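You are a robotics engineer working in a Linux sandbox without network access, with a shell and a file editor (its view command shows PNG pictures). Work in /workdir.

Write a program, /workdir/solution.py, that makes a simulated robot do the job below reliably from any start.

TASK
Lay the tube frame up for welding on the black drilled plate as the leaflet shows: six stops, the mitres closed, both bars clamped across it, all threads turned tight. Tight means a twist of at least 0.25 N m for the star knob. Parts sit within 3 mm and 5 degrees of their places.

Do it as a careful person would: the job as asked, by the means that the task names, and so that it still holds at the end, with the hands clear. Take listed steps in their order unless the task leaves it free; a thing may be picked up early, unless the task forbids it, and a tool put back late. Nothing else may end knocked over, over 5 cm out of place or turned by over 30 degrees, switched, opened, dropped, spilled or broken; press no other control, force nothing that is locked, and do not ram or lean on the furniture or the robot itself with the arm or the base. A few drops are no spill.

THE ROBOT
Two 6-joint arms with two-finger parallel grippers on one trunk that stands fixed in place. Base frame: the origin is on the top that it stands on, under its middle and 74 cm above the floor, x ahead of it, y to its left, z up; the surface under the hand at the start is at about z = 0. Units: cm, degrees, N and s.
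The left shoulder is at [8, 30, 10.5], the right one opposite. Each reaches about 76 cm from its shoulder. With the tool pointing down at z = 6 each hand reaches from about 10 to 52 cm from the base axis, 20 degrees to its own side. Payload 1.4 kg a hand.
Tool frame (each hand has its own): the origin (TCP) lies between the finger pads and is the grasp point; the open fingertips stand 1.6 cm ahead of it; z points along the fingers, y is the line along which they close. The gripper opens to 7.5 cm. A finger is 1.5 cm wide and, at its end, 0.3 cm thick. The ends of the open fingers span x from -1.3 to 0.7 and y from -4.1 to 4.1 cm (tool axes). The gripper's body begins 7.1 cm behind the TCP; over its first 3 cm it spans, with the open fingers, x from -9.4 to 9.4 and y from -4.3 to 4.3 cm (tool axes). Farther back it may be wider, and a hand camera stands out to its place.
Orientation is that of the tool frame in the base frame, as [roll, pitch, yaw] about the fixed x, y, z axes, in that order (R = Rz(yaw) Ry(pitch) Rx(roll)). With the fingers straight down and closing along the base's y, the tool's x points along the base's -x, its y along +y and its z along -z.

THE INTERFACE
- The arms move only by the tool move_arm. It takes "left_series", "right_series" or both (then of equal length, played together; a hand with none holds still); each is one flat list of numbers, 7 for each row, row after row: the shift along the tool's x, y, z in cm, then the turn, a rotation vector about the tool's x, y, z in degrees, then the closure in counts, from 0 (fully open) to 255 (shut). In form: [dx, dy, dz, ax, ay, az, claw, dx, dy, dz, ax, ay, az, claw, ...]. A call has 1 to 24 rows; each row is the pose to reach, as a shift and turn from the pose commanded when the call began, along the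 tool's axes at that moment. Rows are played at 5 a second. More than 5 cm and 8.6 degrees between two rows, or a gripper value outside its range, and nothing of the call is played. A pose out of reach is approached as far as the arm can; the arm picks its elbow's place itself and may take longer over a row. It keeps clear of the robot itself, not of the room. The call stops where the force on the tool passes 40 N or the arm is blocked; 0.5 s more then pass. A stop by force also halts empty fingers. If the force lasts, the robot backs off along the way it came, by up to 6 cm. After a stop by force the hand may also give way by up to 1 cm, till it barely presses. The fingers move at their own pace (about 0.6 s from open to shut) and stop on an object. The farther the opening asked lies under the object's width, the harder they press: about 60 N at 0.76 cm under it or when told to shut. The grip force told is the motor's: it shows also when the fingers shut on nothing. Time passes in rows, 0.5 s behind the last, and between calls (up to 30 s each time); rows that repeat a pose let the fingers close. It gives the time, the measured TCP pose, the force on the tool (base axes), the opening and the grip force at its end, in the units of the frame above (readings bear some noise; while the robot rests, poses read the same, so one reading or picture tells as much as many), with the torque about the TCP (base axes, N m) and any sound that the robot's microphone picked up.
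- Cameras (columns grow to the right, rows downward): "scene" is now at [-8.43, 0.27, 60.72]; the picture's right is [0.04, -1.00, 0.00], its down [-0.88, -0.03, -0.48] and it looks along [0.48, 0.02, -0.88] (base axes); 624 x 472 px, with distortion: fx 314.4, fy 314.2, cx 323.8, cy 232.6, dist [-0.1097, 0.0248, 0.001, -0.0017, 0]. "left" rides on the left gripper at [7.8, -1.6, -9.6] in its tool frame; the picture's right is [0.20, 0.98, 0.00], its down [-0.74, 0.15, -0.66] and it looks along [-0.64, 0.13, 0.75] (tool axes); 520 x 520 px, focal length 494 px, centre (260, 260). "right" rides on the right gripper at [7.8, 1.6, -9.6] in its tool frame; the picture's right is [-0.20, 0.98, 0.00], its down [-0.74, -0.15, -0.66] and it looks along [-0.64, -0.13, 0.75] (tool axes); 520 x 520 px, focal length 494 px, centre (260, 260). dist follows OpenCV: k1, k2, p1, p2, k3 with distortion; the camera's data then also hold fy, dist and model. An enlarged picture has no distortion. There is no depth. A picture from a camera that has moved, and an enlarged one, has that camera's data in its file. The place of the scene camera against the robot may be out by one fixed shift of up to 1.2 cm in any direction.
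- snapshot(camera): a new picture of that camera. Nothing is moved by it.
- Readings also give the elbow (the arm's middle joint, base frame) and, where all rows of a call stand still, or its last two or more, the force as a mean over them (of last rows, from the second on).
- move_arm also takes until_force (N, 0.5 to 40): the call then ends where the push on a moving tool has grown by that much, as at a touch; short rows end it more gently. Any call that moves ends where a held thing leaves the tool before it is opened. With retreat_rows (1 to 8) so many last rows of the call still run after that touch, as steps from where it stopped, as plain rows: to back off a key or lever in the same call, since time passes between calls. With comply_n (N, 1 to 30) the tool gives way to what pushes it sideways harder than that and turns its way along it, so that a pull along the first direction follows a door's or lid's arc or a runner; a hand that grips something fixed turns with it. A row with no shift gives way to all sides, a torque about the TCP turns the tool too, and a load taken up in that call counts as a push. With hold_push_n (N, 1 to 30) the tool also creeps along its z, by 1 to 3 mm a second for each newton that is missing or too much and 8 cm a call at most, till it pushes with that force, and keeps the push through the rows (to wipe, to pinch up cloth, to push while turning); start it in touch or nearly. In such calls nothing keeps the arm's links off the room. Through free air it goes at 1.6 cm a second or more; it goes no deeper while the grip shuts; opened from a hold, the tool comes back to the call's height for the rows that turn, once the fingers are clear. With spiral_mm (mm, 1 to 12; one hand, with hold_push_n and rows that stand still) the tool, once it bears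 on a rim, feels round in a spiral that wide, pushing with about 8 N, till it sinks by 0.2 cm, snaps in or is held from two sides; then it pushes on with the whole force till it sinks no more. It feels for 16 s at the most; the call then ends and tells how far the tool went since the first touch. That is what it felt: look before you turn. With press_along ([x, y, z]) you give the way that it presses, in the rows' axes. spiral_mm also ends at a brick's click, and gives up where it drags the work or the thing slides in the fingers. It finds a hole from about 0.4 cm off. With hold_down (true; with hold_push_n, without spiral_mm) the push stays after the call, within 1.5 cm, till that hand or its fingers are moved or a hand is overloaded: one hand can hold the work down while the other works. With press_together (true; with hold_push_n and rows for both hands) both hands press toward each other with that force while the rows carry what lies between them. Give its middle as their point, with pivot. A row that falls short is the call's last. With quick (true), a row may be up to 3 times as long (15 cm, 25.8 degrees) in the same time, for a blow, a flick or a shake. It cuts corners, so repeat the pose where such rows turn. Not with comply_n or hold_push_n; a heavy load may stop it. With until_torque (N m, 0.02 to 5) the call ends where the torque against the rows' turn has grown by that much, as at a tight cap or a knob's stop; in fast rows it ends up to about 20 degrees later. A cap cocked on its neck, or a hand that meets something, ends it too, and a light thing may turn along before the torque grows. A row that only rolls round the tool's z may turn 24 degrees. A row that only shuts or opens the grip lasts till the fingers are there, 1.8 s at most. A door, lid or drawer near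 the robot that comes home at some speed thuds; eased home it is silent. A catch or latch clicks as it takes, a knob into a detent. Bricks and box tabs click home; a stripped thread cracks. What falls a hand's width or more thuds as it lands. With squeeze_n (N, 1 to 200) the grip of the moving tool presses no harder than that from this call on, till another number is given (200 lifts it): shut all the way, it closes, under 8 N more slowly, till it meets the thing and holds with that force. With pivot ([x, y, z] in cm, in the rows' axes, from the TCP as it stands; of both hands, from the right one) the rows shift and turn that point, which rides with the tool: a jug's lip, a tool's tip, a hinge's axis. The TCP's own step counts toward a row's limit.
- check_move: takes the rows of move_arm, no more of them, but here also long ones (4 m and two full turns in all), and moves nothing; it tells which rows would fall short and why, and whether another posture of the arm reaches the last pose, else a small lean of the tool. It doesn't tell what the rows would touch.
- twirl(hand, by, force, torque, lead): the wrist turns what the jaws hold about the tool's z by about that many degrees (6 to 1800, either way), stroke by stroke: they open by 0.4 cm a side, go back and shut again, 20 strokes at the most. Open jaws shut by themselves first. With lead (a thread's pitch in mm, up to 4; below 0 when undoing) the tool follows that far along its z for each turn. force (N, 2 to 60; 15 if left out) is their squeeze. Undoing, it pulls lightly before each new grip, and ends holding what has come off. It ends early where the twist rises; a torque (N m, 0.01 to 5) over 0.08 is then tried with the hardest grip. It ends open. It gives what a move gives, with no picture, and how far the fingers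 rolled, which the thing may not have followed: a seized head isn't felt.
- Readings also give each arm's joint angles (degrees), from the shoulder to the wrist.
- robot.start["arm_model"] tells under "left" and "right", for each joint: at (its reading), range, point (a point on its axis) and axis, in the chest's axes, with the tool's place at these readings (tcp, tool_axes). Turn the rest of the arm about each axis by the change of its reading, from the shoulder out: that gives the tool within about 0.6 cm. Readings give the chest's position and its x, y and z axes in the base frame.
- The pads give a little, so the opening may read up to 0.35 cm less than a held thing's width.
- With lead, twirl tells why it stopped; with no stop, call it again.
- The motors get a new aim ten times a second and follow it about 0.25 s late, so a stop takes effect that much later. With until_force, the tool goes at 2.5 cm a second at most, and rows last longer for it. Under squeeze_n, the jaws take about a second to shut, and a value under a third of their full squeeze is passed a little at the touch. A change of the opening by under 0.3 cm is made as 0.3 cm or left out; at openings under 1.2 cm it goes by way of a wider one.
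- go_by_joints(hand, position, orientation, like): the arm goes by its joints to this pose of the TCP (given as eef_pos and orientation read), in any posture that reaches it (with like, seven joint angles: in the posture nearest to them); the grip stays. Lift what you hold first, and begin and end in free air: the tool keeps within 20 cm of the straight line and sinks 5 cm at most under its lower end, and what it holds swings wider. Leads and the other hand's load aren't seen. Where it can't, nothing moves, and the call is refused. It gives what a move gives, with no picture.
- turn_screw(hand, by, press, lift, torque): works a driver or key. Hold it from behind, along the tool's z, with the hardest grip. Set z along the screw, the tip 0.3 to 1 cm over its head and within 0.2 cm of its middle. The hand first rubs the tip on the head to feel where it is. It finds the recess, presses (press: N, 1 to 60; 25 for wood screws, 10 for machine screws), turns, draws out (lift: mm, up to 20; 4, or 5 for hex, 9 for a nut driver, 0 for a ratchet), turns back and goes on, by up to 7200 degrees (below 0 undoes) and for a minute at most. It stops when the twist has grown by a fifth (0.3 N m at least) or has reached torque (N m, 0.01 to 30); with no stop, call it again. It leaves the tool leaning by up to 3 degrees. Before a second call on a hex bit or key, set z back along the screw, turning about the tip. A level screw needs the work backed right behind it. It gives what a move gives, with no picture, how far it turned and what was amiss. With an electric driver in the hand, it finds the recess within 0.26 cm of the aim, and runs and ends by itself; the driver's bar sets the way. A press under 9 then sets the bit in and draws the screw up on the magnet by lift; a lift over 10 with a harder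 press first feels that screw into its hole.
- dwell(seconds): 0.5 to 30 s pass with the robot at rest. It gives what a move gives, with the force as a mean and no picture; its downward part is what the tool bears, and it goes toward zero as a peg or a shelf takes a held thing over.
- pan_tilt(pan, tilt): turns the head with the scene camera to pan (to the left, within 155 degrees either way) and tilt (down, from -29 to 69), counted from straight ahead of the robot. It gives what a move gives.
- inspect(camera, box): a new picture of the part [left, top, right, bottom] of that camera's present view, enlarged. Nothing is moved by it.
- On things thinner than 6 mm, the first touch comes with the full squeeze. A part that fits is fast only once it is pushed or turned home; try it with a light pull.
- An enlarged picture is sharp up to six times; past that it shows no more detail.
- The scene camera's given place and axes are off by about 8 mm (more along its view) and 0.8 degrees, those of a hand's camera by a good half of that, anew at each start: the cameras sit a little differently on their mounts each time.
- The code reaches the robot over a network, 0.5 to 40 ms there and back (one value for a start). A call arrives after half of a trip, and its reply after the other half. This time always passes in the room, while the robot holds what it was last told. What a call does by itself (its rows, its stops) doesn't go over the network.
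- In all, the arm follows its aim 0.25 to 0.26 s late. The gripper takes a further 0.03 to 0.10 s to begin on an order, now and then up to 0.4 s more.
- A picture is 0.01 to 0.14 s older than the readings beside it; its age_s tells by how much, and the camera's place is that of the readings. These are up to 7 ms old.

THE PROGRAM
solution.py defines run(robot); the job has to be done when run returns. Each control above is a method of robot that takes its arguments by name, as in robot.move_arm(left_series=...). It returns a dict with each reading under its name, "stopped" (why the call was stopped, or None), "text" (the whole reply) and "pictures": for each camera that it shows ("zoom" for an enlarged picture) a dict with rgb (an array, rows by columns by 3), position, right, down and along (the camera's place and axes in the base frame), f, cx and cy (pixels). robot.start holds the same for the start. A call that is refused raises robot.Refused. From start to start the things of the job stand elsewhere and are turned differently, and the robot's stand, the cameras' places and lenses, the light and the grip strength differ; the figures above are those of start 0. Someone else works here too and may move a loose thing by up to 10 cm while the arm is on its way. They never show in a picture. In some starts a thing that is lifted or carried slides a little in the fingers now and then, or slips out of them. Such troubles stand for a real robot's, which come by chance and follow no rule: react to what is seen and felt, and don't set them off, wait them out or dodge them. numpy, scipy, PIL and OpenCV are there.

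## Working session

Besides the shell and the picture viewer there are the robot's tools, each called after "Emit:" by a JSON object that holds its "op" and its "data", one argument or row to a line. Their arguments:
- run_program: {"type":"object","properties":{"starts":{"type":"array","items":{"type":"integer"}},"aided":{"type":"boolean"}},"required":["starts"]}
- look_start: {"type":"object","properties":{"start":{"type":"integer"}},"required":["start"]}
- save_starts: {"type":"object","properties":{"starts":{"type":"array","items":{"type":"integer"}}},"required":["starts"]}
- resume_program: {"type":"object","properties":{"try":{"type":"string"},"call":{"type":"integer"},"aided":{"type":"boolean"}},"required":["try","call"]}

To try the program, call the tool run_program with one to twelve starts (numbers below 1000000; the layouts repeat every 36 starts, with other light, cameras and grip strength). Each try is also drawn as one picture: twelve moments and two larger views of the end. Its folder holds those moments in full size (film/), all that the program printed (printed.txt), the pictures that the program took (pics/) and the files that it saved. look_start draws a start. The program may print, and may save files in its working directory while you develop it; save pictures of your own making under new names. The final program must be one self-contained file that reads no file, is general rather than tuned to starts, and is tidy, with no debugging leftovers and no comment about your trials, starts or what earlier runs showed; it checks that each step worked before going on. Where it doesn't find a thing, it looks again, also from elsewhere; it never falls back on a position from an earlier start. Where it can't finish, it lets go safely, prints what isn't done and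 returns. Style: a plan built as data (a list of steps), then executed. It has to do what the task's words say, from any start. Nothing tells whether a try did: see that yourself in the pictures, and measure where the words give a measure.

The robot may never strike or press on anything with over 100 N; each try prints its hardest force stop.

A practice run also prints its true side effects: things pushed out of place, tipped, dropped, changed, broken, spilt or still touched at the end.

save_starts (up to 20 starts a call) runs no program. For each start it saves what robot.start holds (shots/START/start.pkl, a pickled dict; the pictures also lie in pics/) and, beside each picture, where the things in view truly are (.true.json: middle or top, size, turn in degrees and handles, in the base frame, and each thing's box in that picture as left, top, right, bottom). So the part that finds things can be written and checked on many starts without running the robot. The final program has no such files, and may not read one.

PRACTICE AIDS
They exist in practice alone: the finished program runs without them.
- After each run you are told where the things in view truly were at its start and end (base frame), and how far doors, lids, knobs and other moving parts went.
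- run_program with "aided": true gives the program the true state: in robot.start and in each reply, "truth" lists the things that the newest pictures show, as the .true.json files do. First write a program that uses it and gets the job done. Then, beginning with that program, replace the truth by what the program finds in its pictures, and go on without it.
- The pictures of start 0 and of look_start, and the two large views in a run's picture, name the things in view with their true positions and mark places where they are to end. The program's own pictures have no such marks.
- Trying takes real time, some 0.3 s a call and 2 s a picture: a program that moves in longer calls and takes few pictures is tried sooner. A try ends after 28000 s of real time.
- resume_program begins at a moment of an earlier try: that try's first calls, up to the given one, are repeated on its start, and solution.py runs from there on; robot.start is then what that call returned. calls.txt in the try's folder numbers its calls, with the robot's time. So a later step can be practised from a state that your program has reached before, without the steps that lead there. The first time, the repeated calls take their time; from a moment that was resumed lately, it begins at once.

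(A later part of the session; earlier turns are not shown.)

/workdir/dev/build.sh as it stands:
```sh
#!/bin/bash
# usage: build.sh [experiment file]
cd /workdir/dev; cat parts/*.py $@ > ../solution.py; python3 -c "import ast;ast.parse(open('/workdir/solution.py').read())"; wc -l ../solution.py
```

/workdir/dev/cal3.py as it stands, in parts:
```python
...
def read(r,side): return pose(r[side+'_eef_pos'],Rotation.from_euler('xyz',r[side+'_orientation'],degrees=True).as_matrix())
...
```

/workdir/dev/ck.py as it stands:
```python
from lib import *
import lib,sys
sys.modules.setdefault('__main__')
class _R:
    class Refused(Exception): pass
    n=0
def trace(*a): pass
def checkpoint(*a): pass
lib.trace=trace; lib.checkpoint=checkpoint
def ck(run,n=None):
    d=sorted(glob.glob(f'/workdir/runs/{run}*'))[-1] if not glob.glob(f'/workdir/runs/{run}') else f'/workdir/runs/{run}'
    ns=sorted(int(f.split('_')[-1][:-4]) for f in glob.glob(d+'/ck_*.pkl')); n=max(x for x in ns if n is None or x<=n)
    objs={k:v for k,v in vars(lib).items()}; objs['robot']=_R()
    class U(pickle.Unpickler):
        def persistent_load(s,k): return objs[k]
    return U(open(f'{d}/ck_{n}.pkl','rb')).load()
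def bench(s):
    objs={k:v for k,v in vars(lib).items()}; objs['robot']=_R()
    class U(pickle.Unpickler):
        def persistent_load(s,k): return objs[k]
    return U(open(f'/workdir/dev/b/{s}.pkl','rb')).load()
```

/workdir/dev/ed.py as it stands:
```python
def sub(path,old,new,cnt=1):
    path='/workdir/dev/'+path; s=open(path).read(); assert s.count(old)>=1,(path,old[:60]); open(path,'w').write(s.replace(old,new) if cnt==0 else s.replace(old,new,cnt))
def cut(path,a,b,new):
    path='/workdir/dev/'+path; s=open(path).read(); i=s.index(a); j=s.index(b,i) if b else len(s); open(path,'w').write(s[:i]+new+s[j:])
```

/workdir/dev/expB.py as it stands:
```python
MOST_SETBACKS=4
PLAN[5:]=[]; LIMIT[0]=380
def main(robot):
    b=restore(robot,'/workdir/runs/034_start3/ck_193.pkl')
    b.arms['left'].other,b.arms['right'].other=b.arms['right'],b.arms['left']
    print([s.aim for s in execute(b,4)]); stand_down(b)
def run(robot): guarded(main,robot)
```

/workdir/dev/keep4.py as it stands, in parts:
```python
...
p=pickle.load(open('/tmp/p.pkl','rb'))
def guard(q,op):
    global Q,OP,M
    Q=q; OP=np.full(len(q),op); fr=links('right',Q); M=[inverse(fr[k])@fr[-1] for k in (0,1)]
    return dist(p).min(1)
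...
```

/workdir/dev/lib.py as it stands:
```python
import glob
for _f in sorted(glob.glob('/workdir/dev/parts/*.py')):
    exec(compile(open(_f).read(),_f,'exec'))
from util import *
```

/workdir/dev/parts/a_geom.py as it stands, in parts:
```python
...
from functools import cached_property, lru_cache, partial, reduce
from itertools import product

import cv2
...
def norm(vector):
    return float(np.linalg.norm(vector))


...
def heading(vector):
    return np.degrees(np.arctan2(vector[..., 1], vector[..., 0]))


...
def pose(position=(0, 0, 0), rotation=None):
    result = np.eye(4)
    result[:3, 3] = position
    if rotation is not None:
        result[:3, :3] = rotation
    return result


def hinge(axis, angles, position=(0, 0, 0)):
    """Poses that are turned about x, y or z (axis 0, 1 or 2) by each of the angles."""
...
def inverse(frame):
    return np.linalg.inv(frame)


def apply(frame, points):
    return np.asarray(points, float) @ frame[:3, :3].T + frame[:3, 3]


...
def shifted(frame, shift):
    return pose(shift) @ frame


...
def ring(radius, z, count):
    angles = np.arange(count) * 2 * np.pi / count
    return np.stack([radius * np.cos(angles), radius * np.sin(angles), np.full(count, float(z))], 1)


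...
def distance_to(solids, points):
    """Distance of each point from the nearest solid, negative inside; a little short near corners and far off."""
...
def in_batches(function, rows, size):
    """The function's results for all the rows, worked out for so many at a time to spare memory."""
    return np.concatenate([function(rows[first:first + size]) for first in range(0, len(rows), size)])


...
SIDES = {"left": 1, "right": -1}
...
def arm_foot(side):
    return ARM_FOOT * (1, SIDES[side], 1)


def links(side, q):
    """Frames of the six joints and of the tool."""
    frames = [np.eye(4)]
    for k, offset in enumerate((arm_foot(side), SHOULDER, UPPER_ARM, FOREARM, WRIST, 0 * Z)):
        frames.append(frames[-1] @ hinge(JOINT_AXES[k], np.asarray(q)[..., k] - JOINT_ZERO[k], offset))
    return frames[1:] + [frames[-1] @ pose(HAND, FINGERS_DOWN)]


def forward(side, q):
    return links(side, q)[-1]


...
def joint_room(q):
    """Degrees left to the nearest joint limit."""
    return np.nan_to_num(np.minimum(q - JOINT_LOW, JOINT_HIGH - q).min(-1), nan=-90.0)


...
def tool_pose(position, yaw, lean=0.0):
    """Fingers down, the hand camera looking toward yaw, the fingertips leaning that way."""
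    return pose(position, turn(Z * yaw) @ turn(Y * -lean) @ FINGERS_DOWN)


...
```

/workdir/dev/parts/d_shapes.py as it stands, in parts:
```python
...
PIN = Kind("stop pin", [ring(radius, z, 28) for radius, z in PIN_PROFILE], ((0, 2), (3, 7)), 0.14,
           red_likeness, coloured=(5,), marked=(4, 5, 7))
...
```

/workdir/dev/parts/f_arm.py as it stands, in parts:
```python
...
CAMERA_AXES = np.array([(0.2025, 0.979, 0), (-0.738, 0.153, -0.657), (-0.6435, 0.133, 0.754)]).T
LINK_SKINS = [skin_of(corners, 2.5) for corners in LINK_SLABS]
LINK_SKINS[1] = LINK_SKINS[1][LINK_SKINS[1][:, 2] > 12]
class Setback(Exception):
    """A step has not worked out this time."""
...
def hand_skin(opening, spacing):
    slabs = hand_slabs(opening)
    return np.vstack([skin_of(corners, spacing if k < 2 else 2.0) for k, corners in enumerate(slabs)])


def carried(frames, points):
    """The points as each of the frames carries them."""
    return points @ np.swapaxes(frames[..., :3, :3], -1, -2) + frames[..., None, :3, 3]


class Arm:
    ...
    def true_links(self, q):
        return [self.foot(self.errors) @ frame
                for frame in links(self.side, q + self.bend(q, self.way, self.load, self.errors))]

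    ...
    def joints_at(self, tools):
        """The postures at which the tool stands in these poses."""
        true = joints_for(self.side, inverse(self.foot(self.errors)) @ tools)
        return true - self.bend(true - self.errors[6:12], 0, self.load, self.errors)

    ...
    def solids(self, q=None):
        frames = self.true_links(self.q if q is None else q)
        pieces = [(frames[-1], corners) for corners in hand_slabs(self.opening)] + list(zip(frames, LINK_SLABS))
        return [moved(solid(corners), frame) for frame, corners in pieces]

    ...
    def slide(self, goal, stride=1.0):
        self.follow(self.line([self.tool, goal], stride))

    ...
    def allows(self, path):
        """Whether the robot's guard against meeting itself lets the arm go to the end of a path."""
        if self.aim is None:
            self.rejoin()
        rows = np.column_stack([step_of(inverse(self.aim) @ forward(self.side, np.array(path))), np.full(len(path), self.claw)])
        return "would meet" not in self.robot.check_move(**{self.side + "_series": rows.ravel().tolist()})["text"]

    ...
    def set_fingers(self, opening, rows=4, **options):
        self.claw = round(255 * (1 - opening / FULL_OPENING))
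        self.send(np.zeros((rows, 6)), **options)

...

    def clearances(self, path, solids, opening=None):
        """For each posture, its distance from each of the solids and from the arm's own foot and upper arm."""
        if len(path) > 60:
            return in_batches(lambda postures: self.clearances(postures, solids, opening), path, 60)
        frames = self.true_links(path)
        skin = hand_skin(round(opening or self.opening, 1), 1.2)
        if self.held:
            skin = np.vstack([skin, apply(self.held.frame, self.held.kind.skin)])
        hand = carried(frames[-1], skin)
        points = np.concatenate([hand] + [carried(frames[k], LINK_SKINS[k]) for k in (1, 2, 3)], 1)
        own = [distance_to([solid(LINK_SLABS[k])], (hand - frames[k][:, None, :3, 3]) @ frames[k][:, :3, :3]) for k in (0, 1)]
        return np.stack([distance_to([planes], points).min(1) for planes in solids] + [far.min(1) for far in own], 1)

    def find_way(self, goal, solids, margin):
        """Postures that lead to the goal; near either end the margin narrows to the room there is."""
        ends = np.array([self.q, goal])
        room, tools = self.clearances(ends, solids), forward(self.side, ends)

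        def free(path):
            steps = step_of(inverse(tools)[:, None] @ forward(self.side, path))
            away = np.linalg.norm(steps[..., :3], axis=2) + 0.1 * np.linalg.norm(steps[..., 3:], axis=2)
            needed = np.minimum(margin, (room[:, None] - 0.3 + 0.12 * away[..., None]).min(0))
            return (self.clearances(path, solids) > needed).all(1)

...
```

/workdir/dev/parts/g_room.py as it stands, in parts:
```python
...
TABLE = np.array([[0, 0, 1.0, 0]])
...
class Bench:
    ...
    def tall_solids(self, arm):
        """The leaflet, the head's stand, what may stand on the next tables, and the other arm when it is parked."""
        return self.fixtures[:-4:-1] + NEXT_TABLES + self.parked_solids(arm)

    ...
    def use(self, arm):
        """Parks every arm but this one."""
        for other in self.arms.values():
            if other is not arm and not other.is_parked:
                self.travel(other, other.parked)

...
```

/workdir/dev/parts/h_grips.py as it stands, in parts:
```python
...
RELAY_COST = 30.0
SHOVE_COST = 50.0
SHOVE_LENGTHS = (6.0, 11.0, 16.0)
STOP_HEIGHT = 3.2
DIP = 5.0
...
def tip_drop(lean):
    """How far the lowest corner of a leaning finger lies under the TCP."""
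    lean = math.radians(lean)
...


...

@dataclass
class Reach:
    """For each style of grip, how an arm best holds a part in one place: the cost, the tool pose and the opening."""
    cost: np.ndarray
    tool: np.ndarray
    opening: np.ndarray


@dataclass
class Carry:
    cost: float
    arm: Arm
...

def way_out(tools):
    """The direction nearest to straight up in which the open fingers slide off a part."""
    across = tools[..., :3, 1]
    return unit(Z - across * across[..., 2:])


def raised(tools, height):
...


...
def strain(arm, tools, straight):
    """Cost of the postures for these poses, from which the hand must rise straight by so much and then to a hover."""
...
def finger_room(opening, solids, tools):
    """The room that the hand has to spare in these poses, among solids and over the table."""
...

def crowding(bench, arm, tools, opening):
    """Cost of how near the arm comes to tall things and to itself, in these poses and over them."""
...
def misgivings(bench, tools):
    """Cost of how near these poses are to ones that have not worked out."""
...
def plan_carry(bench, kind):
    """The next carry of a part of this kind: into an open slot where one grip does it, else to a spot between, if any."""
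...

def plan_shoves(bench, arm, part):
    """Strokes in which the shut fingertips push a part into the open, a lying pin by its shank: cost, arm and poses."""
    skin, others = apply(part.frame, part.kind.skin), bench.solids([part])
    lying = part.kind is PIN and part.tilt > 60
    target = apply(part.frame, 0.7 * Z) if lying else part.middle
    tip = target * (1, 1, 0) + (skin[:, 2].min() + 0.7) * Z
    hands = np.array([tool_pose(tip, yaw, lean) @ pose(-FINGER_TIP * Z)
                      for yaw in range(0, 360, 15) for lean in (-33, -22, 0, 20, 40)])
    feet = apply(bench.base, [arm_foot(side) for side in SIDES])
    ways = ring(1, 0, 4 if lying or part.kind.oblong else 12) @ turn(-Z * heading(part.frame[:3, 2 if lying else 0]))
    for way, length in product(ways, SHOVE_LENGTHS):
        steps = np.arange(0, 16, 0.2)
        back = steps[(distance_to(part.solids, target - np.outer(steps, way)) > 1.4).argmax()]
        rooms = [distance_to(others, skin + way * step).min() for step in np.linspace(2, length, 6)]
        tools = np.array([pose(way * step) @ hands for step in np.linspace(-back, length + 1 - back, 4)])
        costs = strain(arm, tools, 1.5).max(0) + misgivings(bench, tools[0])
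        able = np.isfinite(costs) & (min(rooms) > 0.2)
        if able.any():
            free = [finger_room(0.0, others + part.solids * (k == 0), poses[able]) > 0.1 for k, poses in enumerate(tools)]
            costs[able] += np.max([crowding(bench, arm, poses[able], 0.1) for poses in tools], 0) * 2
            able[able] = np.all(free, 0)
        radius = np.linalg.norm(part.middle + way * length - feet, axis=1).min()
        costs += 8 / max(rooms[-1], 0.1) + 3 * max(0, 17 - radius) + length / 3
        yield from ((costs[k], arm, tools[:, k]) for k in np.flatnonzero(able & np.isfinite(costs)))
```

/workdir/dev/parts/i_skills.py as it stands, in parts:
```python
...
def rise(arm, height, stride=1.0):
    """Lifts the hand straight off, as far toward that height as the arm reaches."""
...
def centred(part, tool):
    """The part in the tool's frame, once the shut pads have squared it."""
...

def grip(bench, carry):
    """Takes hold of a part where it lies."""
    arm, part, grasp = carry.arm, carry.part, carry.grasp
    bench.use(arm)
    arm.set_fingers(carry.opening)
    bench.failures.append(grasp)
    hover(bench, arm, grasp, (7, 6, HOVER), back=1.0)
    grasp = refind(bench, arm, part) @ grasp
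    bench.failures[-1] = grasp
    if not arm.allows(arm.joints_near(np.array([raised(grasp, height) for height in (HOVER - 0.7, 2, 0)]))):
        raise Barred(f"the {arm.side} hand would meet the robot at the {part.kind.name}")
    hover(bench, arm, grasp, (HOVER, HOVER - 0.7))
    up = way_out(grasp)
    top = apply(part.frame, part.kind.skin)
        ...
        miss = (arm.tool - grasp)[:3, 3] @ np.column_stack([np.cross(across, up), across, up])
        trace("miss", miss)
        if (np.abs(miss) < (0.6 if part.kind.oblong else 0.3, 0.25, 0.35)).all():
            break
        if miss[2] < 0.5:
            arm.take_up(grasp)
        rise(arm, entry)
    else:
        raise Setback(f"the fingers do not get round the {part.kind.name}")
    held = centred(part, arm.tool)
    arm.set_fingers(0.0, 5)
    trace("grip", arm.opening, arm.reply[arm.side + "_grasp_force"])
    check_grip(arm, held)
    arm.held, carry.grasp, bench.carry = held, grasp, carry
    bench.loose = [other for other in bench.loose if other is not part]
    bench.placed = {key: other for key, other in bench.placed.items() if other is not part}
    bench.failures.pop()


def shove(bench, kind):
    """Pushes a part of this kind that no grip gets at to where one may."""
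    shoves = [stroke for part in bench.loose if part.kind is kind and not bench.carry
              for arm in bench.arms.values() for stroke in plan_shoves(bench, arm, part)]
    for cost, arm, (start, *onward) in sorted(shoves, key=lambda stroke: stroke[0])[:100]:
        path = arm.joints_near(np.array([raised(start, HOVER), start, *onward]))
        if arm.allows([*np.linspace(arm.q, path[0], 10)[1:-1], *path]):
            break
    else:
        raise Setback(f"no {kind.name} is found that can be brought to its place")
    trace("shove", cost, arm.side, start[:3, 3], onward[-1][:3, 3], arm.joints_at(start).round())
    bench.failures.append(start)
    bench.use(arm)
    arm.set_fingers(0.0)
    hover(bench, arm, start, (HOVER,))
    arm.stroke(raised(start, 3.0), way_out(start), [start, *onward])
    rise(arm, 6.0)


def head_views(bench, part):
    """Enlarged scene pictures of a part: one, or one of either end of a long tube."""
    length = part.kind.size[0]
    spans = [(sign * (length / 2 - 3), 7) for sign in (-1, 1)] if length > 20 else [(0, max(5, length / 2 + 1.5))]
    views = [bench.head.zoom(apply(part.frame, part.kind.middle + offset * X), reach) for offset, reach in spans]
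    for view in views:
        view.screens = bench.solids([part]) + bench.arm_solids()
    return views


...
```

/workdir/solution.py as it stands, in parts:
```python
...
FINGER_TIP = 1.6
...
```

```bash
cd /workdir/dev; cat > keep5.py <<'E'
exec(open('keep4.py').read().split("if __name__")[0])
b=ck('034_start3',193); a=b.arms['right']; part=[p for p in b.loose if p.kind is PIN][0]
skin, others = apply(part.frame, part.kind.skin), b.solids([part])
for lvl in (0.4,0.7):
  tip = apply(part.frame,lvl*Z) * (1, 1, 0) + (skin[:, 2].min() + 0.7) * Z
  H=[(yaw,lean,t) for yaw in range(0, 360, 15) for lean in (-30,-25,-20, -15,-10, 0, 20) for t in (0,)]
  hands = np.array([tool_pose(tip, yaw, lean)@hinge(0,t) @ pose(-FINGER_TIP * Z) for yaw,lean,t in H])
  for sg in (1,-1):
   for L in (3,7,16):
    way=sg*np.cross(Z,part.frame[:3,2])
    T=[pose(way*s)@hands for s in np.linspace(-2.3,L-1,7)]; T+=[raised(T[0],3),raised(T[0],5)]
    qs=[a.joints_at(t) for t in T]; ok=np.min([joint_room(q) for q in qs],0)>2
    if not ok.any(): continue
    g=np.min([guard(q[ok],0.1) for q in qs],0); c=np.min([a.clearances(q[ok],[TABLE],0.1)[:,1:].min(1) for q in qs],0)
    room=np.min([finger_room(0.0,others,t[ok]) for t in T],0); g[room<0]=-9
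    i=np.argsort(-g)[:3]
    print(lvl,L,way[:2].round(1),[(H[np.flatnonzero(ok)[k]],g[k].round(1).item(),round(c[k].item(),1),room[k].round(1).item()) for k in i],qs[0][ok][i[0]].round())
E
time OMP_NUM_THREADS=1 python3 keep5.py
```

```text
0.4 3 [ 0. -1.] [((300, -15, 0), 0.7, -0.8, 0.2), ((315, -10, 0), 0.3, -2.0, 0.3), ((300, -10, 0), 0.2, -0.7, 0.6)] [-27. -12. 144.  61.   8. -29.]
0.4 7 [ 0. -1.] [((300, -15, 0), 0.7, -0.7, 0.2), ((300, -10, 0), 0.2, -1.2, 0.6), ((315, -10, 0), -0.1, -1.8, 0.2)] [-27. -12. 144.  61.   8. -29.]
0.4 16 [ 0. -1.] [((0, -30, 0), -9.0, 1.1, -1.9), ((0, -25, 0), -9.0, 0.5, -1.5), ((0, -20, 0), -9.0, -0.3, -1.2)] [  0.  12. 130.  68.   0.   3.]
0.4 3 [-0.  1.] [((300, -15, 0), 0.8, -0.9, 0.2), ((300, -10, 0), 0.4, -0.8, 0.6), ((315, -10, 0), 0.2, -2.1, 0.3)] [-39.  -6. 139.  61.   5. -17.]
0.4 7 [-0.  1.] [((315, -10, 0), 0.2, -2.1, 0.3), ((315, 0, 0), -0.4, -2.7, 0.9), ((300, -15, 0), -0.5, -0.9, 0.2)] [-31. -10. 140.  59.   2. -10.]
0.4 16 [-0.  1.] [((300, 0, 0), -1.3, -1.0, 0.3), ((90, -30, 0), -1.4, -0.2, 0.1), ((90, -25, 0), -1.5, -0.3, 0.1)] [-33. -23. 146.  56.  -0. -24.]
0.7 3 [ 0. -1.] [((300, -15, 0), 0.4, -0.9, 0.3), ((315, -10, 0), 0.1, -2.3, 0.3), ((300, -10, 0), -0.0, -0.9, 0.8)] [-28. -13. 145.  61.   8. -28.]
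0.7 7 [ 0. -1.] [((300, -15, 0), 0.4, -0.9, 0.3), ((300, -10, 0), -0.0, -1.3, 0.8), ((315, -10, 0), -0.3, -2.0, 0.3)] [-28. -13. 145.  61.   8. -28.]
0.7 16 [ 0. -1.] [((0, -30, 0), -9.0, 0.9, -1.9), ((0, -25, 0), -9.0, 0.2, -1.4), ((0, -20, 0), -9.0, -0.5, -1.2)] [ -0.  11. 131.  68.   0.   3.]
0.7 3 [-0.  1.] [((300, -15, 0), 0.6, -1.1, 0.3), ((300, -10, 0), 0.1, -0.9, 0.8), ((315, -10, 0), -0.0, -2.2, 0.3)] [-39.  -6. 139.  61.   5. -17.]
0.7 7 [-0.  1.] [((315, -10, 0), -0.0, -2.2, 0.3), ((315, 0, 0), -0.7, -2.8, 1.1), ((300, -15, 0), -0.8, -1.1, 0.3)] [-32. -10. 141.  59.   2. -10.]
0.7 16 [-0.  1.] [((300, 0, 0), -1.6, -1.2, 0.5), ((90, -30, 0), -1.6, -0.3, 0.4), ((90, -25, 0), -1.7, -0.6, 0.4)] [-33. -24. 147.  57.  -0. -24.]
real	0m17.399s
user	0m14.276s
sys	0m2.951s
```

```bash
cd /workdir/dev; cat > keep6.py <<'E'
from ck import *
np.set_printoptions(precision=1,suppress=True,linewidth=170)
b=ck('034_start3',193); a=b.arms['left']; part=[p for p in b.loose if p.kind is PIN][0]
skin, others = apply(part.frame, part.kind.skin), b.solids([part])
tall=b.tall_solids(a)
for lvl in (0.7,):
  tip = apply(part.frame,lvl*Z) * (1, 1, 0) + (skin[:, 2].min() + 0.7) * Z
  H=[(yaw,lean,t) for yaw in range(230, 330, 10) for lean in (30,40,45,50,55,60) for t in range(-120,121,30)]
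  hands = np.array([tool_pose(tip, yaw, lean)@hinge(2,t) @ pose(-FINGER_TIP * Z) for yaw,lean,t in H])
  for sg in (1,-1):
   for L in (3,7,16):
    way=sg*np.cross(Z,part.frame[:3,2])
    T=[pose(way*s)@hands for s in np.linspace(-2.6,L-1,4)]; T+=[shifted(T[0],4*Z)]
    qs=[a.joints_at(t) for t in T]; ok=np.min([joint_room(q) for q in qs],0)>2
    print(ok.sum())
    if not ok.any(): continue
    c=np.min([a.clearances(q[ok],tall,0.1).min(1) for q in qs],0)
    room=np.min([finger_room(0.0,others+part.solids*(k==0),t[ok]) for k,t in enumerate(T)],0); c[room<0]=-9
    i=np.argsort(-c)[:3]
    print(lvl,L,way[:2].round(1),[(H[np.flatnonzero(ok)[k]],round(c[k].item(),1),room[k].round(1).item()) for k in i],qs[0][ok][i[0]].round())
E
time OMP_NUM_THREADS=1 python3 keep6.py
```

```text
280
0.7 3 [ 0. -1.] [((270, 45, 0), 0.2, 0.3), ((280, 45, -30), 0.1, 0.1), ((280, 45, 0), -0.1, 0.3)] [-77.  48.  68.  21. -11. -11.]
144
0.7 7 [ 0. -1.] [((260, 40, 90), -3.2, 0.4), ((310, 45, -90), -3.7, 0.0), ((300, 55, 60), -3.9, 0.2)] [ -79.   43.   80.   20.  -15. -108.]
0
228
0.7 3 [-0.  1.] [((230, 55, 60), -9.0, -2.8), ((230, 60, 30), -9.0, -6.0), ((230, 60, 60), -9.0, -2.8)] [ -71.   62.   48.   33.  -46. -104.]
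227
0.7 7 [-0.  1.] [((230, 55, 60), -9.0, -2.9), ((230, 60, 30), -9.0, -6.0), ((230, 60, 60), -9.0, -2.8)] [ -71.   62.   48.   33.  -46. -104.]
226
0.7 16 [-0.  1.] [((230, 55, 60), -9.0, -2.9), ((230, 60, 30), -9.0, -6.0), ((230, 60, 60), -9.0, -2.8)] [ -71.   62.   48.   33.  -46. -104.]
real	0m10.384s
user	0m8.338s
sys	0m1.985s
```

```bash
cd /workdir/dev; python3 - <<'E'
from ed import *
sub('parts/h_grips.py',"SHOVE_LENGTHS = (6.0, 11.0, 16.0)","SHOVE_LENGTHS = (3.0, 6.0, 14.0)")
sub('parts/h_grips.py',"for lean in (-33, -22, 0, 20, 40)]","for lean in (-30, -22, -15, -8, 0, 20, 40)]")
sub('parts/h_grips.py',"apply(part.frame, 0.7 * Z) if lying","apply(part.frame, 0.4 * Z) if lying")
sub('parts/i_skills.py',"[:100]:","[:200]:")
sub('expB.py',"    print([s.aim","    b.failures+=[plan_carry(b,PIN).grasp]*2\n    print([s.aim")
sub('expB.py',"LIMIT[0]=380","LIMIT[0]=480")
sub('expB.py',"MOST_SETBACKS=4","MOST_SETBACKS=2")
E
export OMP_NUM_THREADS=1; python3 - <<'E'
exec(open('keep4.py').read().split("if __name__")[0])
import time
b=ck('034_start3',193)
part=[p for p in b.loose if p.kind is PIN][0]
t=time.time()
S=sorted([s for a in b.arms.values() for s in plan_shoves(b,a,part)],key=lambda s:s[0]); print(len(S))
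for n,(c,a,T) in enumerate(S):
        q=a.joints_at(T); g=guard(q,0.1).min().round(1)
        if g>-0.6: print(n,a.side,round(c,1),apply(inverse(b.base),T[-1,:3,3]),q[0].round(),g,guard(a.joints_at(raised(T,4.8)),0.1).min().round(1))
print(time.time()-t)
E
./build.sh harness.py expB.py
```

```text
57
9 right 47.7 [ 17.82 -31.21   2.24] [-45.  -8. 141.  60.   7. -26.] -0.4 -0.1
41 right 56.6 [ 17.83 -31.     2.28] [-36. -14. 142.  58.   3. -20.] 0.3 0.6
43 right 57.8 [ 17.83 -28.17   2.24] [-39.  -6. 139.  61.   5. -18.] -0.3 -0.0
45 right 58.1 [ 17.92 -31.17   2.24] [-39.  -6. 139.  61.   5. -18.] 0.9 1.1
50 right 59.0 [ 17.72 -30.81   2.3 ] [-32. -23. 146.  57.  -0. -24.] -0.4 -0.0
4.568701982498169
2656 ../solution.py
```

Emit:
{"op": "resume_program", "data": {
  "try": "034_start3",
  "call": 193,
  "aided": true
}}

```text
start 3: the program ran to its end; ended at 668 s after 95 calls; force stops 0; side effects: none; picture: runs/039_start3/film.png
truly, at the start (base frame, cm): stop pin middle [15.4, -18.9, 2.7], turned 11.0 degrees; stop pin middle [30.6, -48.3, 2.7], turned -16.0 degrees; stop pin middle [18.4, -9.8, 2.7], turned -12.0 degrees; stop pin middle [26.2, -28.6, 2.7], turned -148.0 degrees; stop pin middle [48.5, -41.1, 2.7], turned -135.0 degrees; stop pin middle [14.6, -32.6, 1.2], turned 92.0 degrees; long mitred tube middle [37.0, 14.5, 1.3], turned -3.0 degrees; long mitred tube middle [32.9, 19.8, 1.3], turned -3.0 degrees; short mitred tube middle [38.1, 27.2, 1.3], turned 6.0 degrees; short mitred tube middle [32.3, 37.2, 1.3], turned 162.0 degrees; orange clamp bar middle [42.6, -58.5, 0.7], turned 94.0 degrees; orange clamp bar middle [16.8, -47.1, 0.7], turned -143.0 degrees; star knob middle [28.0, -61.1, 1.5], turned -27.0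 degrees; star knob middle [37.1, -46.8, 1.5], turned -131.0 degrees
truly, at the end (base frame, cm): stop pin middle [34.5, 6.0, 5.0], turned -4.0 degrees; stop pin middle [24.5, 1.0, 5.0], turned -17.0 degrees; stop pin middle [34.5, -24.0, 5.0], turned -73.0 degrees; stop pin middle [44.5, -19.0, 5.0], turned 62.0 degrees; stop pin middle [24.5, -19.0, 5.0], turned -61.0 degrees; stop pin middle [13.5, -31.5, 1.2], turned 142.0 degrees; long mitred tube middle [37.0, 14.5, 1.3], turned -3.0 degrees; long mitred tube middle [32.9, 19.8, 1.3], turned -3.0 degrees; short mitred tube middle [38.1, 27.2, 1.3], turned 6.0 degrees; short mitred tube middle [32.3, 37.2, 1.3], turned 162.0 degrees; orange clamp bar middle [42.6, -58.5, 0.7], turned 94.0 degrees; orange clamp bar middle [16.8, -47.1, 0.7], turned -143.0 degrees; star knob middle [28.0, -61.1, 1.5], turned -27.0 degrees; star knob middle [37.1, -46.8, 1.5], turned -131.0 degrees
While trying to set the six stops: the right hand cannot get to a pose on its way
While trying to set the six stops: no stop pin is found that can be brought to its place
['set the six stops']
254s cpu 54 [('chec', 3, 19, 39), ('move', 56, 146, 876), ('go_b', 3, 2, 0), ('insp', 17, 18, 0), ('snap', 16, 16, 0)]
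```

```bash
cd /workdir/runs; grep -v "stops so far\| head \|pano\|check_move\|stock" 039_start3/trace.txt | cut -c1-300 | head -60
```

```text
[193] STEP 4 set the six stops 378.10 420.70
[196] shove 42.92 right [-17.52 -26.34   2.18] [-18.1  -11.35   2.18] [-55.  -5. 142.  61.  12. -30.]
[202] TEXT move_arm ["right hand out of reach, approached as far as the arm can: row 5 (row 5: the arm would meet the robot's body; short by 0.9 cm and 1.0 degrees)"]
[204] TEXT move_arm ["right hand out of reach, approached as far as the arm can: row 1 (row 1: the arm would meet the robot's body; short by 1.3 cm and 1.0 degrees)"]
[206] TEXT move_arm ["right hand out of reach, approached as far as the arm can: row 1 (row 1: the arm would meet the robot's body; short by 1.4 cm and 1.0 degrees)"]
[206] SETBACK the right hand cannot get to a pose on its way
[230] truth [('stop p', 34.5, 6.0, 5.0, -4.0, 0), ('stop p', 24.5, 1.0, 5.0, -17.0, 0), ('stop p', 34.5, -24.0, 5.0, -73.0, 0), ('stop p', 44.5, -19.0, 5.0, 62.0, 0), ('stop p', 24.5, -19.0, 5.0, -61.0, 0), ('long m', 37.0, 14.5, 1.3, -3.0, 0), ('long m', 32.9, 19.8, 1.3, -3.0, 0), ('short ', 38.1, 
[230] STEP 4 set the six stops 465.40 478.50
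[235] search left [ 9.73 -4.33  0.  ] {'stop pin': 1}
[237] search left [-18.92 -49.46   0.  ] {'stop pin': 1}
[245] search right [-17.14  52.74   0.  ] {'stop pin': 1}
[248] search right [-23.93 -53.31   0.  ] {'stop pin': 1}
[250] search right [ 26.16 -30.72   0.  ] {'stop pin': 1}
[252] search right [-18.12   8.07   0.  ] {'stop pin': 1}
[254] search right [11.52 31.7   0.  ] {'stop pin': 1}
[257] search right [  5.14 -54.23   0.  ] {'stop pin': 1}
[260] search right [-39.81  50.67  -0.  ] {'stop pin': 1}
[268] search left [-45.91 -21.86   0.  ] {'stop pin': 1}
[271] search left [30.43 41.63  0.  ] {'stop pin': 1}
[273] search left [ 9.91 -4.33  0.  ] {'stop pin': 1}
[276] search left [ -7.02 -11.76   0.  ] {'stop pin': 1}
[278] search left [-5.58 15.61  0.  ] {'stop pin': 1}
[280] search left [ 6.42 63.92  0.  ] {'stop pin': 1}
[286] search right [ 41.22 -40.84   0.  ] {'stop pin': 1}
[286] SETBACK no stop pin is found that can be brought to its place
```

```bash
cd /workdir/dev; cat > keep5.py <<'E'
exec(open('keep4.py').read().split("if __name__")[0])
b=ck('034_start3',193); a=b.arms['right']; part=[p for p in b.loose if p.kind is PIN][0]
skin, others = apply(part.frame, part.kind.skin), b.solids([part])
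h0=heading(-part.frame[:3,2])
for lvl in (0.6,0.9,1.2):
 for skew in (-60,-50,-40,-30,-20,20,30,40,50,60):
  H=[(lean,t) for lean in (-30,-25,-20,-15,-10,-5,0,10) for t in (-20,-10,0,10,20)]
  c=apply(part.frame,lvl*Z)
  T0=np.array([tool_pose(c, h0+skew, lean)@hinge(0,t) @ pose(-(tip_drop(lean)-0.85)/math.cos(math.radians(lean)) * Z) for lean,t in H])
  op=round(1.56+abs(skew)/30+0.7,1)
  T=[T0,raised(T0,2.5),raised(T0,4.5)]
  qs=[a.joints_at(t) for t in T]; ok=np.min([joint_room(q) for q in qs],0)>2
  if not ok.any(): continue
  g=np.min([guard(q[ok],op) for q in qs],0); cl=np.min([a.clearances(q[ok],[TABLE],op)[:,1:].min(1) for q in qs],0)
  room=finger_room(op,others,T0[ok]); g[room<0]=-9
  i=np.argsort(-g)[:3]
  if g.max()>-0.5: print(lvl,skew,[(H[np.flatnonzero(ok)[k]],g[k].round(1).item(),round(cl[k].item(),1),room[k].round(1).item()) for k in i],qs[0][ok][i[0]].round())
E
time OMP_NUM_THREADS=1 python3 keep5.py
```

```text
0.6 -60 [((-5, 0), 1.0, -0.8, 0.1), ((0, 0), 0.5, -0.9, 0.3), ((10, 0), -0.3, -1.1, 0.5)] [-28. -20. 147.  58.   2. -27.]
0.6 -50 [((-5, 0), 1.2, -1.6, 0.1), ((0, 0), 0.8, -1.5, 0.3), ((10, 0), 0.4, -1.8, 0.5)] [-25. -19. 146.  58.   2. -20.]
0.6 -40 [((0, 0), -0.3, -2.6, 0.3), ((10, 0), -0.9, -2.5, 0.5), ((-30, -20), -9.0, -0.5, -2.2)] [-19. -24. 148.  56.  -0. -15.]
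0.6 40 [((-5, 0), 0.2, -0.1, 0.0), ((0, 0), -0.2, -0.2, 0.3), ((10, 0), -1.0, -0.5, 0.5)] [  6. -22. 148.  58.  -3.  39.]
0.6 50 [((-5, 0), -0.4, 0.3, 0.1), ((0, 0), -0.8, 0.2, 0.3), ((10, 0), -1.4, -0.6, 0.5)] [ 10. -24. 149.  59.  -3.  46.]
0.9 -60 [((-5, 0), 0.7, -0.9, 0.3), ((0, 0), 0.3, -1.0, 0.5), ((10, 0), -0.6, -1.2, 0.5)] [-28. -21. 147.  58.   2. -26.]
0.9 -50 [((-5, 0), 1.0, -1.6, 0.1), ((0, 0), 0.7, -1.7, 0.5), ((10, 0), 0.1, -1.8, 0.5)] [-25. -20. 146.  58.   2. -19.]
0.9 -40 [((-5, 0), -0.1, -2.6, 0.1), ((0, 0), -0.4, -2.7, 0.4), ((10, 0), -1.0, -2.7, 0.5)] [-22. -19. 146.  58.   1. -13.]
0.9 40 [((-5, 0), -0.1, -0.1, 0.1), ((0, 0), -0.5, -0.5, 0.5), ((10, 0), -1.3, -0.7, 0.5)] [  7. -23. 148.  59.  -3.  39.]
1.2 -60 [((-10, 0), 1.0, -0.8, 0.0), ((-5, 0), 0.5, -1.1, 0.4), ((0, 0), 0.1, -1.1, 0.5)] [-32. -16. 146.  59.   4. -23.]
1.2 -50 [((-5, 0), 0.9, -1.7, 0.3), ((0, 0), 0.5, -2.0, 0.5), ((10, 0), -0.1, -2.0, 0.5)] [-26. -21. 147.  58.   2. -19.]
1.2 -40 [((-5, 0), -0.2, -2.7, 0.2), ((0, 0), -0.6, -2.8, 0.5), ((10, 0), -1.1, -3.0, 0.5)] [-22. -20. 146.  58.   1. -13.]
1.2 40 [((-5, 0), -0.4, -0.2, 0.1), ((0, 0), -0.8, -0.6, 0.5), ((10, 0), -1.6, -0.8, 0.5)] [  7. -23. 148.  59.  -3.  39.]
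real	0m2.924s
user	0m1.878s
sys	0m1.011s
```

```bash
cd /workdir/dev; cat > keep7.py <<'E'
from keep2 import *
from scipy.optimize import minimize
Q=np.array([r[0] for r in rows]); OP=np.array([r[1] for r in rows]); B=np.array([bool(r[3]) for r in rows])
fr=links('right',Q); M=[inverse(fr[k])@fr[-1] for k in (0,1)]
def balls(p):
    H=np.array([(p[0],p[1],p[2],p[3]),(p[0],-p[1],p[2],p[3]),(p[0],0,p[2],p[3]),(p[4],p[5],p[6],p[7]),(p[4],-p[5],p[6],p[7]),p[8:12],p[12:16],(0,0,0,p[16])])
    T0=np.array([(p[17+3*k],0,p[18+3*k],p[19+3*k]) for k in range(3)]); T1=np.array([(p[26+3*k],0,p[27+3*k],p[28+3*k]) for k in range(3)])
    return H,T0,T1
def dist(p):
    H,*T=balls(p)
    return np.concatenate([(np.linalg.norm(carried(M[k],H[:,:3])[:,:,None]-T[k][:,:3],axis=3)-H[:,3:]-T[k][:,3]).reshape(len(Q),-1) for k in (0,1)],1)
p0=np.array([-1,3.85,-5.1,2.25, -5.9,3.85,-7.8,2.2, 5.3,2,-11.3,1.9, 7.2,1.6,-12,1.9, 1.0, 2.4,3,4.5, 2.4,6.5,4.5, 2.4,10,4.5, 2,3.5,3.5, 1.5,8,3, 1,12.5,2.5])
def loss(p):
    d=dist(p); d=-np.log(np.exp(-d*10).sum(1)+1e-200)/10
    return np.logaddexp(0,np.where(B,d,-d)/0.2).sum()+0.5*((p-p0)**2).sum()
r=minimize(loss,p0,method='L-BFGS-B',options=dict(maxiter=120)); p=r.x.round(1); d=dist(p).min(1)
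for x in balls(p): print(x)
print(r.fun,((d<0)!=B).sum()); print(np.sort(d[(d<0)!=B]))
print(collections.Counter((int(k//24),int(k%24//3),int(k%3)) for k in dist(p).argmin(1)[B]))
E
time OMP_NUM_THREADS=1 python3 keep7.py
```

```text
[[ -1.    3.8  -5.3   2.6]
 [ -1.   -3.8  -5.3   2.6]
 [ -1.    0.   -5.3   2.6]
 [ -5.6   3.8  -7.8   2.5]
 [ -5.6  -3.8  -7.8   2.5]
 [  4.9   1.9 -10.8   2. ]
 [  7.4   1.6 -11.3   2.2]
 [  0.    0.    0.   -0.1]]
[[ 2.6  0.   2.7  4.9]
 [ 1.6  0.   6.8  4.8]
 [ 2.5  0.  10.   4.2]]
[[ 2.7  0.   3.4  3. ]
 [ 1.3  0.   8.1  2.5]
 [ 1.1  0.  11.8  3. ]]
125.61018070489916 45
[-0.94 -0.72 -0.66 -0.45 -0.41 -0.4  -0.36 -0.32 -0.29 -0.26 -0.23 -0.19 -0.17 -0.15 -0.14 -0.13 -0.11 -0.09 -0.01  0.01  0.02  0.02  0.03  0.04  0.05  0.05  0.06  0.1
  0.11  0.11  0.11  0.13  0.17  0.2   0.21  0.21  0.23  0.24  0.28  0.3   0.32  0.36  0.4   0.73  0.77]
Counter({(0, 0, 2): 118, (0, 1, 2): 112, (1, 1, 0): 59, (1, 6, 0): 46, (1, 0, 0): 33, (0, 1, 1): 27, (0, 6, 2): 27, (0, 0, 1): 24, (1, 5, 0): 24, (0, 3, 2): 21, (0, 4, 2): 20, (0, 5, 2): 16, (1, 6, 2): 16, (1, 6, 1): 16, (1, 4, 0): 8, (0, 6, 1): 8, (1, 3, 0): 8, (0, 6, 0): 4, (0, 4, 1): 4, (0, 0, 0): 2, (0, 1, 0): 2, (0, 3, 0): 1, (0, 3, 1): 1, (0, 5, 0): 1, (0, 2, 2): 1})
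real	0m15.888s
user	0m12.123s
sys	0m3.731s
```

```bash
cd /workdir/dev; python3 - <<'E'
from ed import *
sub('parts/f_arm.py',"LINK_SKINS = [",'''HAND_BALLS = np.array([(-1, 3.8, -5.3, 2.6), (-1, 0, -5.3, 2.6), (-1, -3.8, -5.3, 2.6), (-5.6, 3.8, -7.8, 2.5),
                       (-5.6, -3.8, -7.8, 2.5), (4.9, -1.9, -10.8, 2.0), (7.4, -1.6, -11.3, 2.2), (0, 0, 0.5, 0.3)])
LINK_BALLS = [np.array([(2.6, 0, 2.7, 4.9), (1.6, 0, 6.8, 4.8), (2.5, 0, 10, 4.2)]),
              np.array([(2.7, 0, 3.4, 3.0), (1.3, 0, 8.1, 2.5), (1.1, 0, 11.8, 3.0), (0.5, 0, 16, 3.5), (0, 0, 21, 4.0)])]
LINK_SKINS = [''')
cut('parts/f_arm.py',"    def clearances(","    def find_way(",'''    def own_room(self, path):
        """For each posture, how far the hand and its load are from where the arm would meet itself."""
        frames, balls = links(self.side, path), HAND_BALLS * (1, SIDES[self.side], 1, 1)
        if self.held:
            balls = np.vstack([balls, np.insert(apply(self.held.frame, self.held.kind.skin), 3, 1.0, 1)])
        hand = carried(frames[-1], balls[:, :3])[:, :, None]
        return np.min([(np.linalg.norm(hand - carried(frame, own[:, :3])[:, None], axis=3) - balls[:, 3:] - own[:, 3]).min((1, 2))
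                       for frame, own in zip(frames, LINK_BALLS)], 0)

    def clearances(self, path, solids, opening=None):
        """For each posture, its distance from each of the solids and, last, from the arm itself."""
        if len(path) > 60:
            return in_batches(lambda postures: self.clearances(postures, solids, opening), path, 60)
        frames = self.true_links(path)
        skin = hand_skin(round(opening or self.opening, 1), 1.2)
        if self.held:
            skin = np.vstack([skin, apply(self.held.frame, self.held.kind.skin)])
        points = np.concatenate([carried(frames[-1], skin)] + [carried(frames[k], LINK_SKINS[k]) for k in (1, 2, 3)], 1)
        return np.stack([distance_to([planes], points).min(1) for planes in solids] + [self.own_room(path) - 1.0], 1)

''')
cut('parts/h_grips.py',"def plan_shoves(",None,'''def plan_drags(bench, arm, part):
    """Pinches anywhere on a part, however askew, with the shifts by which they would drag it into the open."""
    kind, others = part.kind, bench.solids([part])
    skin, axis = apply(part.frame, kind.skin), part.frame[:3, 0 if kind.oblong else 2]
    spots = part.middle + np.outer((-0.3, 0, 0.3), axis) * kind.size.max()
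    spots[:, 2] = np.maximum(spots[:, 2] - 1.2, skin[:, 2].min() + 0.4)
    tools = np.array([tool_pose(spot, yaw, lean) @ pose(-FINGER_TIP * Z)
                      for spot in spots for yaw in range(0, 360, 10) for lean in (-20, -8, 0, 20, 40)])
    costs = strain(arm, tools, 1.5) + misgivings(bench, tools) + 10 * np.abs(tools[:, :3, 1] @ axis)
    tools, costs = tools[np.isfinite(costs)], costs[np.isfinite(costs)]
    shifts = np.vstack([ring(length, 0.2, 16) for length in (5, 9)])
    rooms = np.array([[distance_to(others, skin + shift * share).min() for share in (0.3, 0.6, 1)] for shift in shifts])
    feet = apply(bench.base, [arm_foot(side) for side in SIDES])
    radii = np.linalg.norm(part.middle + shifts[:, None] - feet, axis=2).min(1)
    tolls = np.where(rooms.min(1) > 0.1, 8 / np.maximum(rooms[:, 2], 0.1) + 3 * np.maximum(0, 18 - radii), np.inf)
    for opening in (4.2, 5.4, 6.6) * bool(len(tools)):
        free = in_batches(partial(finger_room, opening, others + part.solids), tools, 25) > 0.1
        for best in np.argsort(tolls)[:4] if free.any() else []:
            ends = shifted(tools[free], shifts[best])
            totals = costs[free] + crowding(bench, arm, tools[free], opening) + strain(arm, ends, 1.5) + tolls[best]
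            totals[in_batches(partial(finger_room, opening, others), ends, 25) < 0] = np.inf
            yield Drag(totals.min() + 4 / opening, arm, part, tools[free][totals.argmin()], opening, shifts[best])
''')
sub('parts/h_grips.py',"def way_out(",'''@dataclass
class Drag:
    cost: float
    arm: Arm
    part: Part
    grasp: np.ndarray
    opening: float
    shift: np.ndarray


def way_out(''')
sub('parts/h_grips.py',"SHOVE_COST = 50.0\nSHOVE_LENGTHS = (3.0, 6.0, 14.0)\n","DRAG_COST = 50.0\n")
sub('parts/h_grips.py',"SHOVE_COST","DRAG_COST")
sub('parts/a_geom.py',"from itertools import product\n","")
cut('parts/i_skills.py',"def shove(","def head_views(",'''def drag_out(bench, kind):
    """Drags a part of this kind that no proper grip gets at to where one may."""
    drag = min((drag for part in bench.loose if part.kind is kind and not bench.carry for arm in bench.arms.values()
                for drag in plan_drags(bench, arm, part)), key=lambda drag: drag.cost, default=None)
    if not drag or np.isinf(drag.cost):
        raise Setback(f"no {kind.name} is found that can be brought to its place")
    trace("drag", drag.cost, drag.arm.side, drag.grasp[:3, 3], drag.shift, drag.opening, drag.arm.joints_at(drag.grasp).round())
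    get_round(bench, drag)
    drag.arm.set_fingers(0.0, 5)
    trace("pinch", drag.arm.opening)
    drag.arm.slide(shifted(drag.grasp, drag.shift), 0.6)
    drag.arm.set_fingers(drag.opening)
    rise(drag.arm, 6.0)


''')
sub('parts/i_skills.py','''def grip(bench, carry):
    """Takes hold of a part where it lies."""
    arm, part, grasp = carry.arm, carry.part, carry.grasp
    bench.use(arm)
    arm.set_fingers(carry.opening)
''','''def get_round(bench, move):
    """Brings the open fingers round the part of a carry or a drag, whose grasp is put right on the way."""
    arm, part, grasp = move.arm, move.part, move.grasp
    bench.use(arm)
    arm.set_fingers(move.opening)
''')
sub('parts/i_skills.py','''        raise Setback(f"the fingers do not get round the {part.kind.name}")
    held = centred(part, arm.tool)
''','''        raise Setback(f"the fingers do not get round the {part.kind.name}")
    move.grasp = grasp


def grip(bench, carry):
    """Takes hold of a part where it lies."""
    arm, part = carry.arm, carry.part
    get_round(bench, carry)
    held = centred(part, arm.tool)
''')
sub('parts/i_skills.py',"    arm.held, carry.grasp, bench.carry = held, grasp, carry\n","    arm.held, bench.carry = held, carry\n")
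sub('parts/j_plan.py',"            shove(bench, kind)\n","            drag_out(bench, kind)\n")
sub('parts/f_arm.py',"forward(self.side, np.array(path))","forward(self.side, path)")
sub('expB.py',"    b.failures+=[plan_carry(b,PIN).grasp]*2\n","")
E
export OMP_NUM_THREADS=1; python3 - <<'E'
from ck import *
import time
np.set_printoptions(precision=2,suppress=True,linewidth=170)
b=ck('034_start3',193)
part=[p for p in b.loose if p.kind is PIN][0]
t=time.time(); print(plan_carry(b,PIN))
for a in b.arms.values():
  for d in plan_drags(b,a,part):
        q=a.joints_at(d.grasp); print(a.side,round(d.cost,1),apply(inverse(b.base),d.grasp[:3,3]),d.opening,d.shift,q.round(),a.own_room(q[None]),d.grasp[:3,1]@part.frame[:3,2])
print(time.time()-t)
E
```

```text
None
right inf [ 17.31 -32.63   1.98] 4.2 [ 3.44 -8.31  0.2 ] [ -8. -14. 144.  58.  -1.  11.] [-4.02] -0.03808449458821741
right inf [ 17.31 -32.63   1.98] 4.2 [ 3.54 -3.54  0.2 ] [ -8. -14. 144.  58.  -1.  11.] [-4.02] -0.03808449458821741
right inf [ 17.31 -32.63   1.98] 4.2 [ 1.91 -4.62  0.2 ] [ -8. -14. 144.  58.  -1.  11.] [-4.02] -0.03808449458821741
right inf [ 17.31 -32.63   1.98] 4.2 [3.44 8.31 0.2 ] [ -8. -14. 144.  58.  -1.  11.] [-4.02] -0.03808449458821741
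right inf [ 17.31 -32.63   1.98] 5.4 [ 3.44 -8.31  0.2 ] [ -8. -14. 144.  58.  -1.  11.] [-4.02] -0.03808449458821741
right inf [ 17.31 -32.63   1.98] 5.4 [ 3.54 -3.54  0.2 ] [ -8. -14. 144.  58.  -1.  11.] [-4.02] -0.03808449458821741
right inf [ 17.31 -32.63   1.98] 5.4 [ 1.91 -4.62  0.2 ] [ -8. -14. 144.  58.  -1.  11.] [-4.02] -0.03808449458821741
right inf [ 17.31 -32.63   1.98] 5.4 [3.44 8.31 0.2 ] [ -8. -14. 144.  58.  -1.  11.] [-4.02] -0.03808449458821741
right inf [ 17.09 -32.63   2.  ] 6.6 [ 3.44 -8.31  0.2 ] [ -9. -25. 148.  57.  -0.  12.] [-3.48] -0.03808449458821741
right inf [ 17.09 -32.63   2.  ] 6.6 [ 3.54 -3.54  0.2 ] [ -9. -25. 148.  57.  -0.  12.] [-3.48] -0.03808449458821741
right inf [ 17.09 -32.63   2.  ] 6.6 [ 1.91 -4.62  0.2 ] [ -9. -25. 148.  57.  -0.  12.] [-3.48] -0.03808449458821741
right inf [ 17.09 -32.63   2.  ] 6.6 [3.44 8.31 0.2 ] [ -9. -25. 148.  57.  -0.  12.] [-3.48] -0.03808449458821741
3.218431234359741
```

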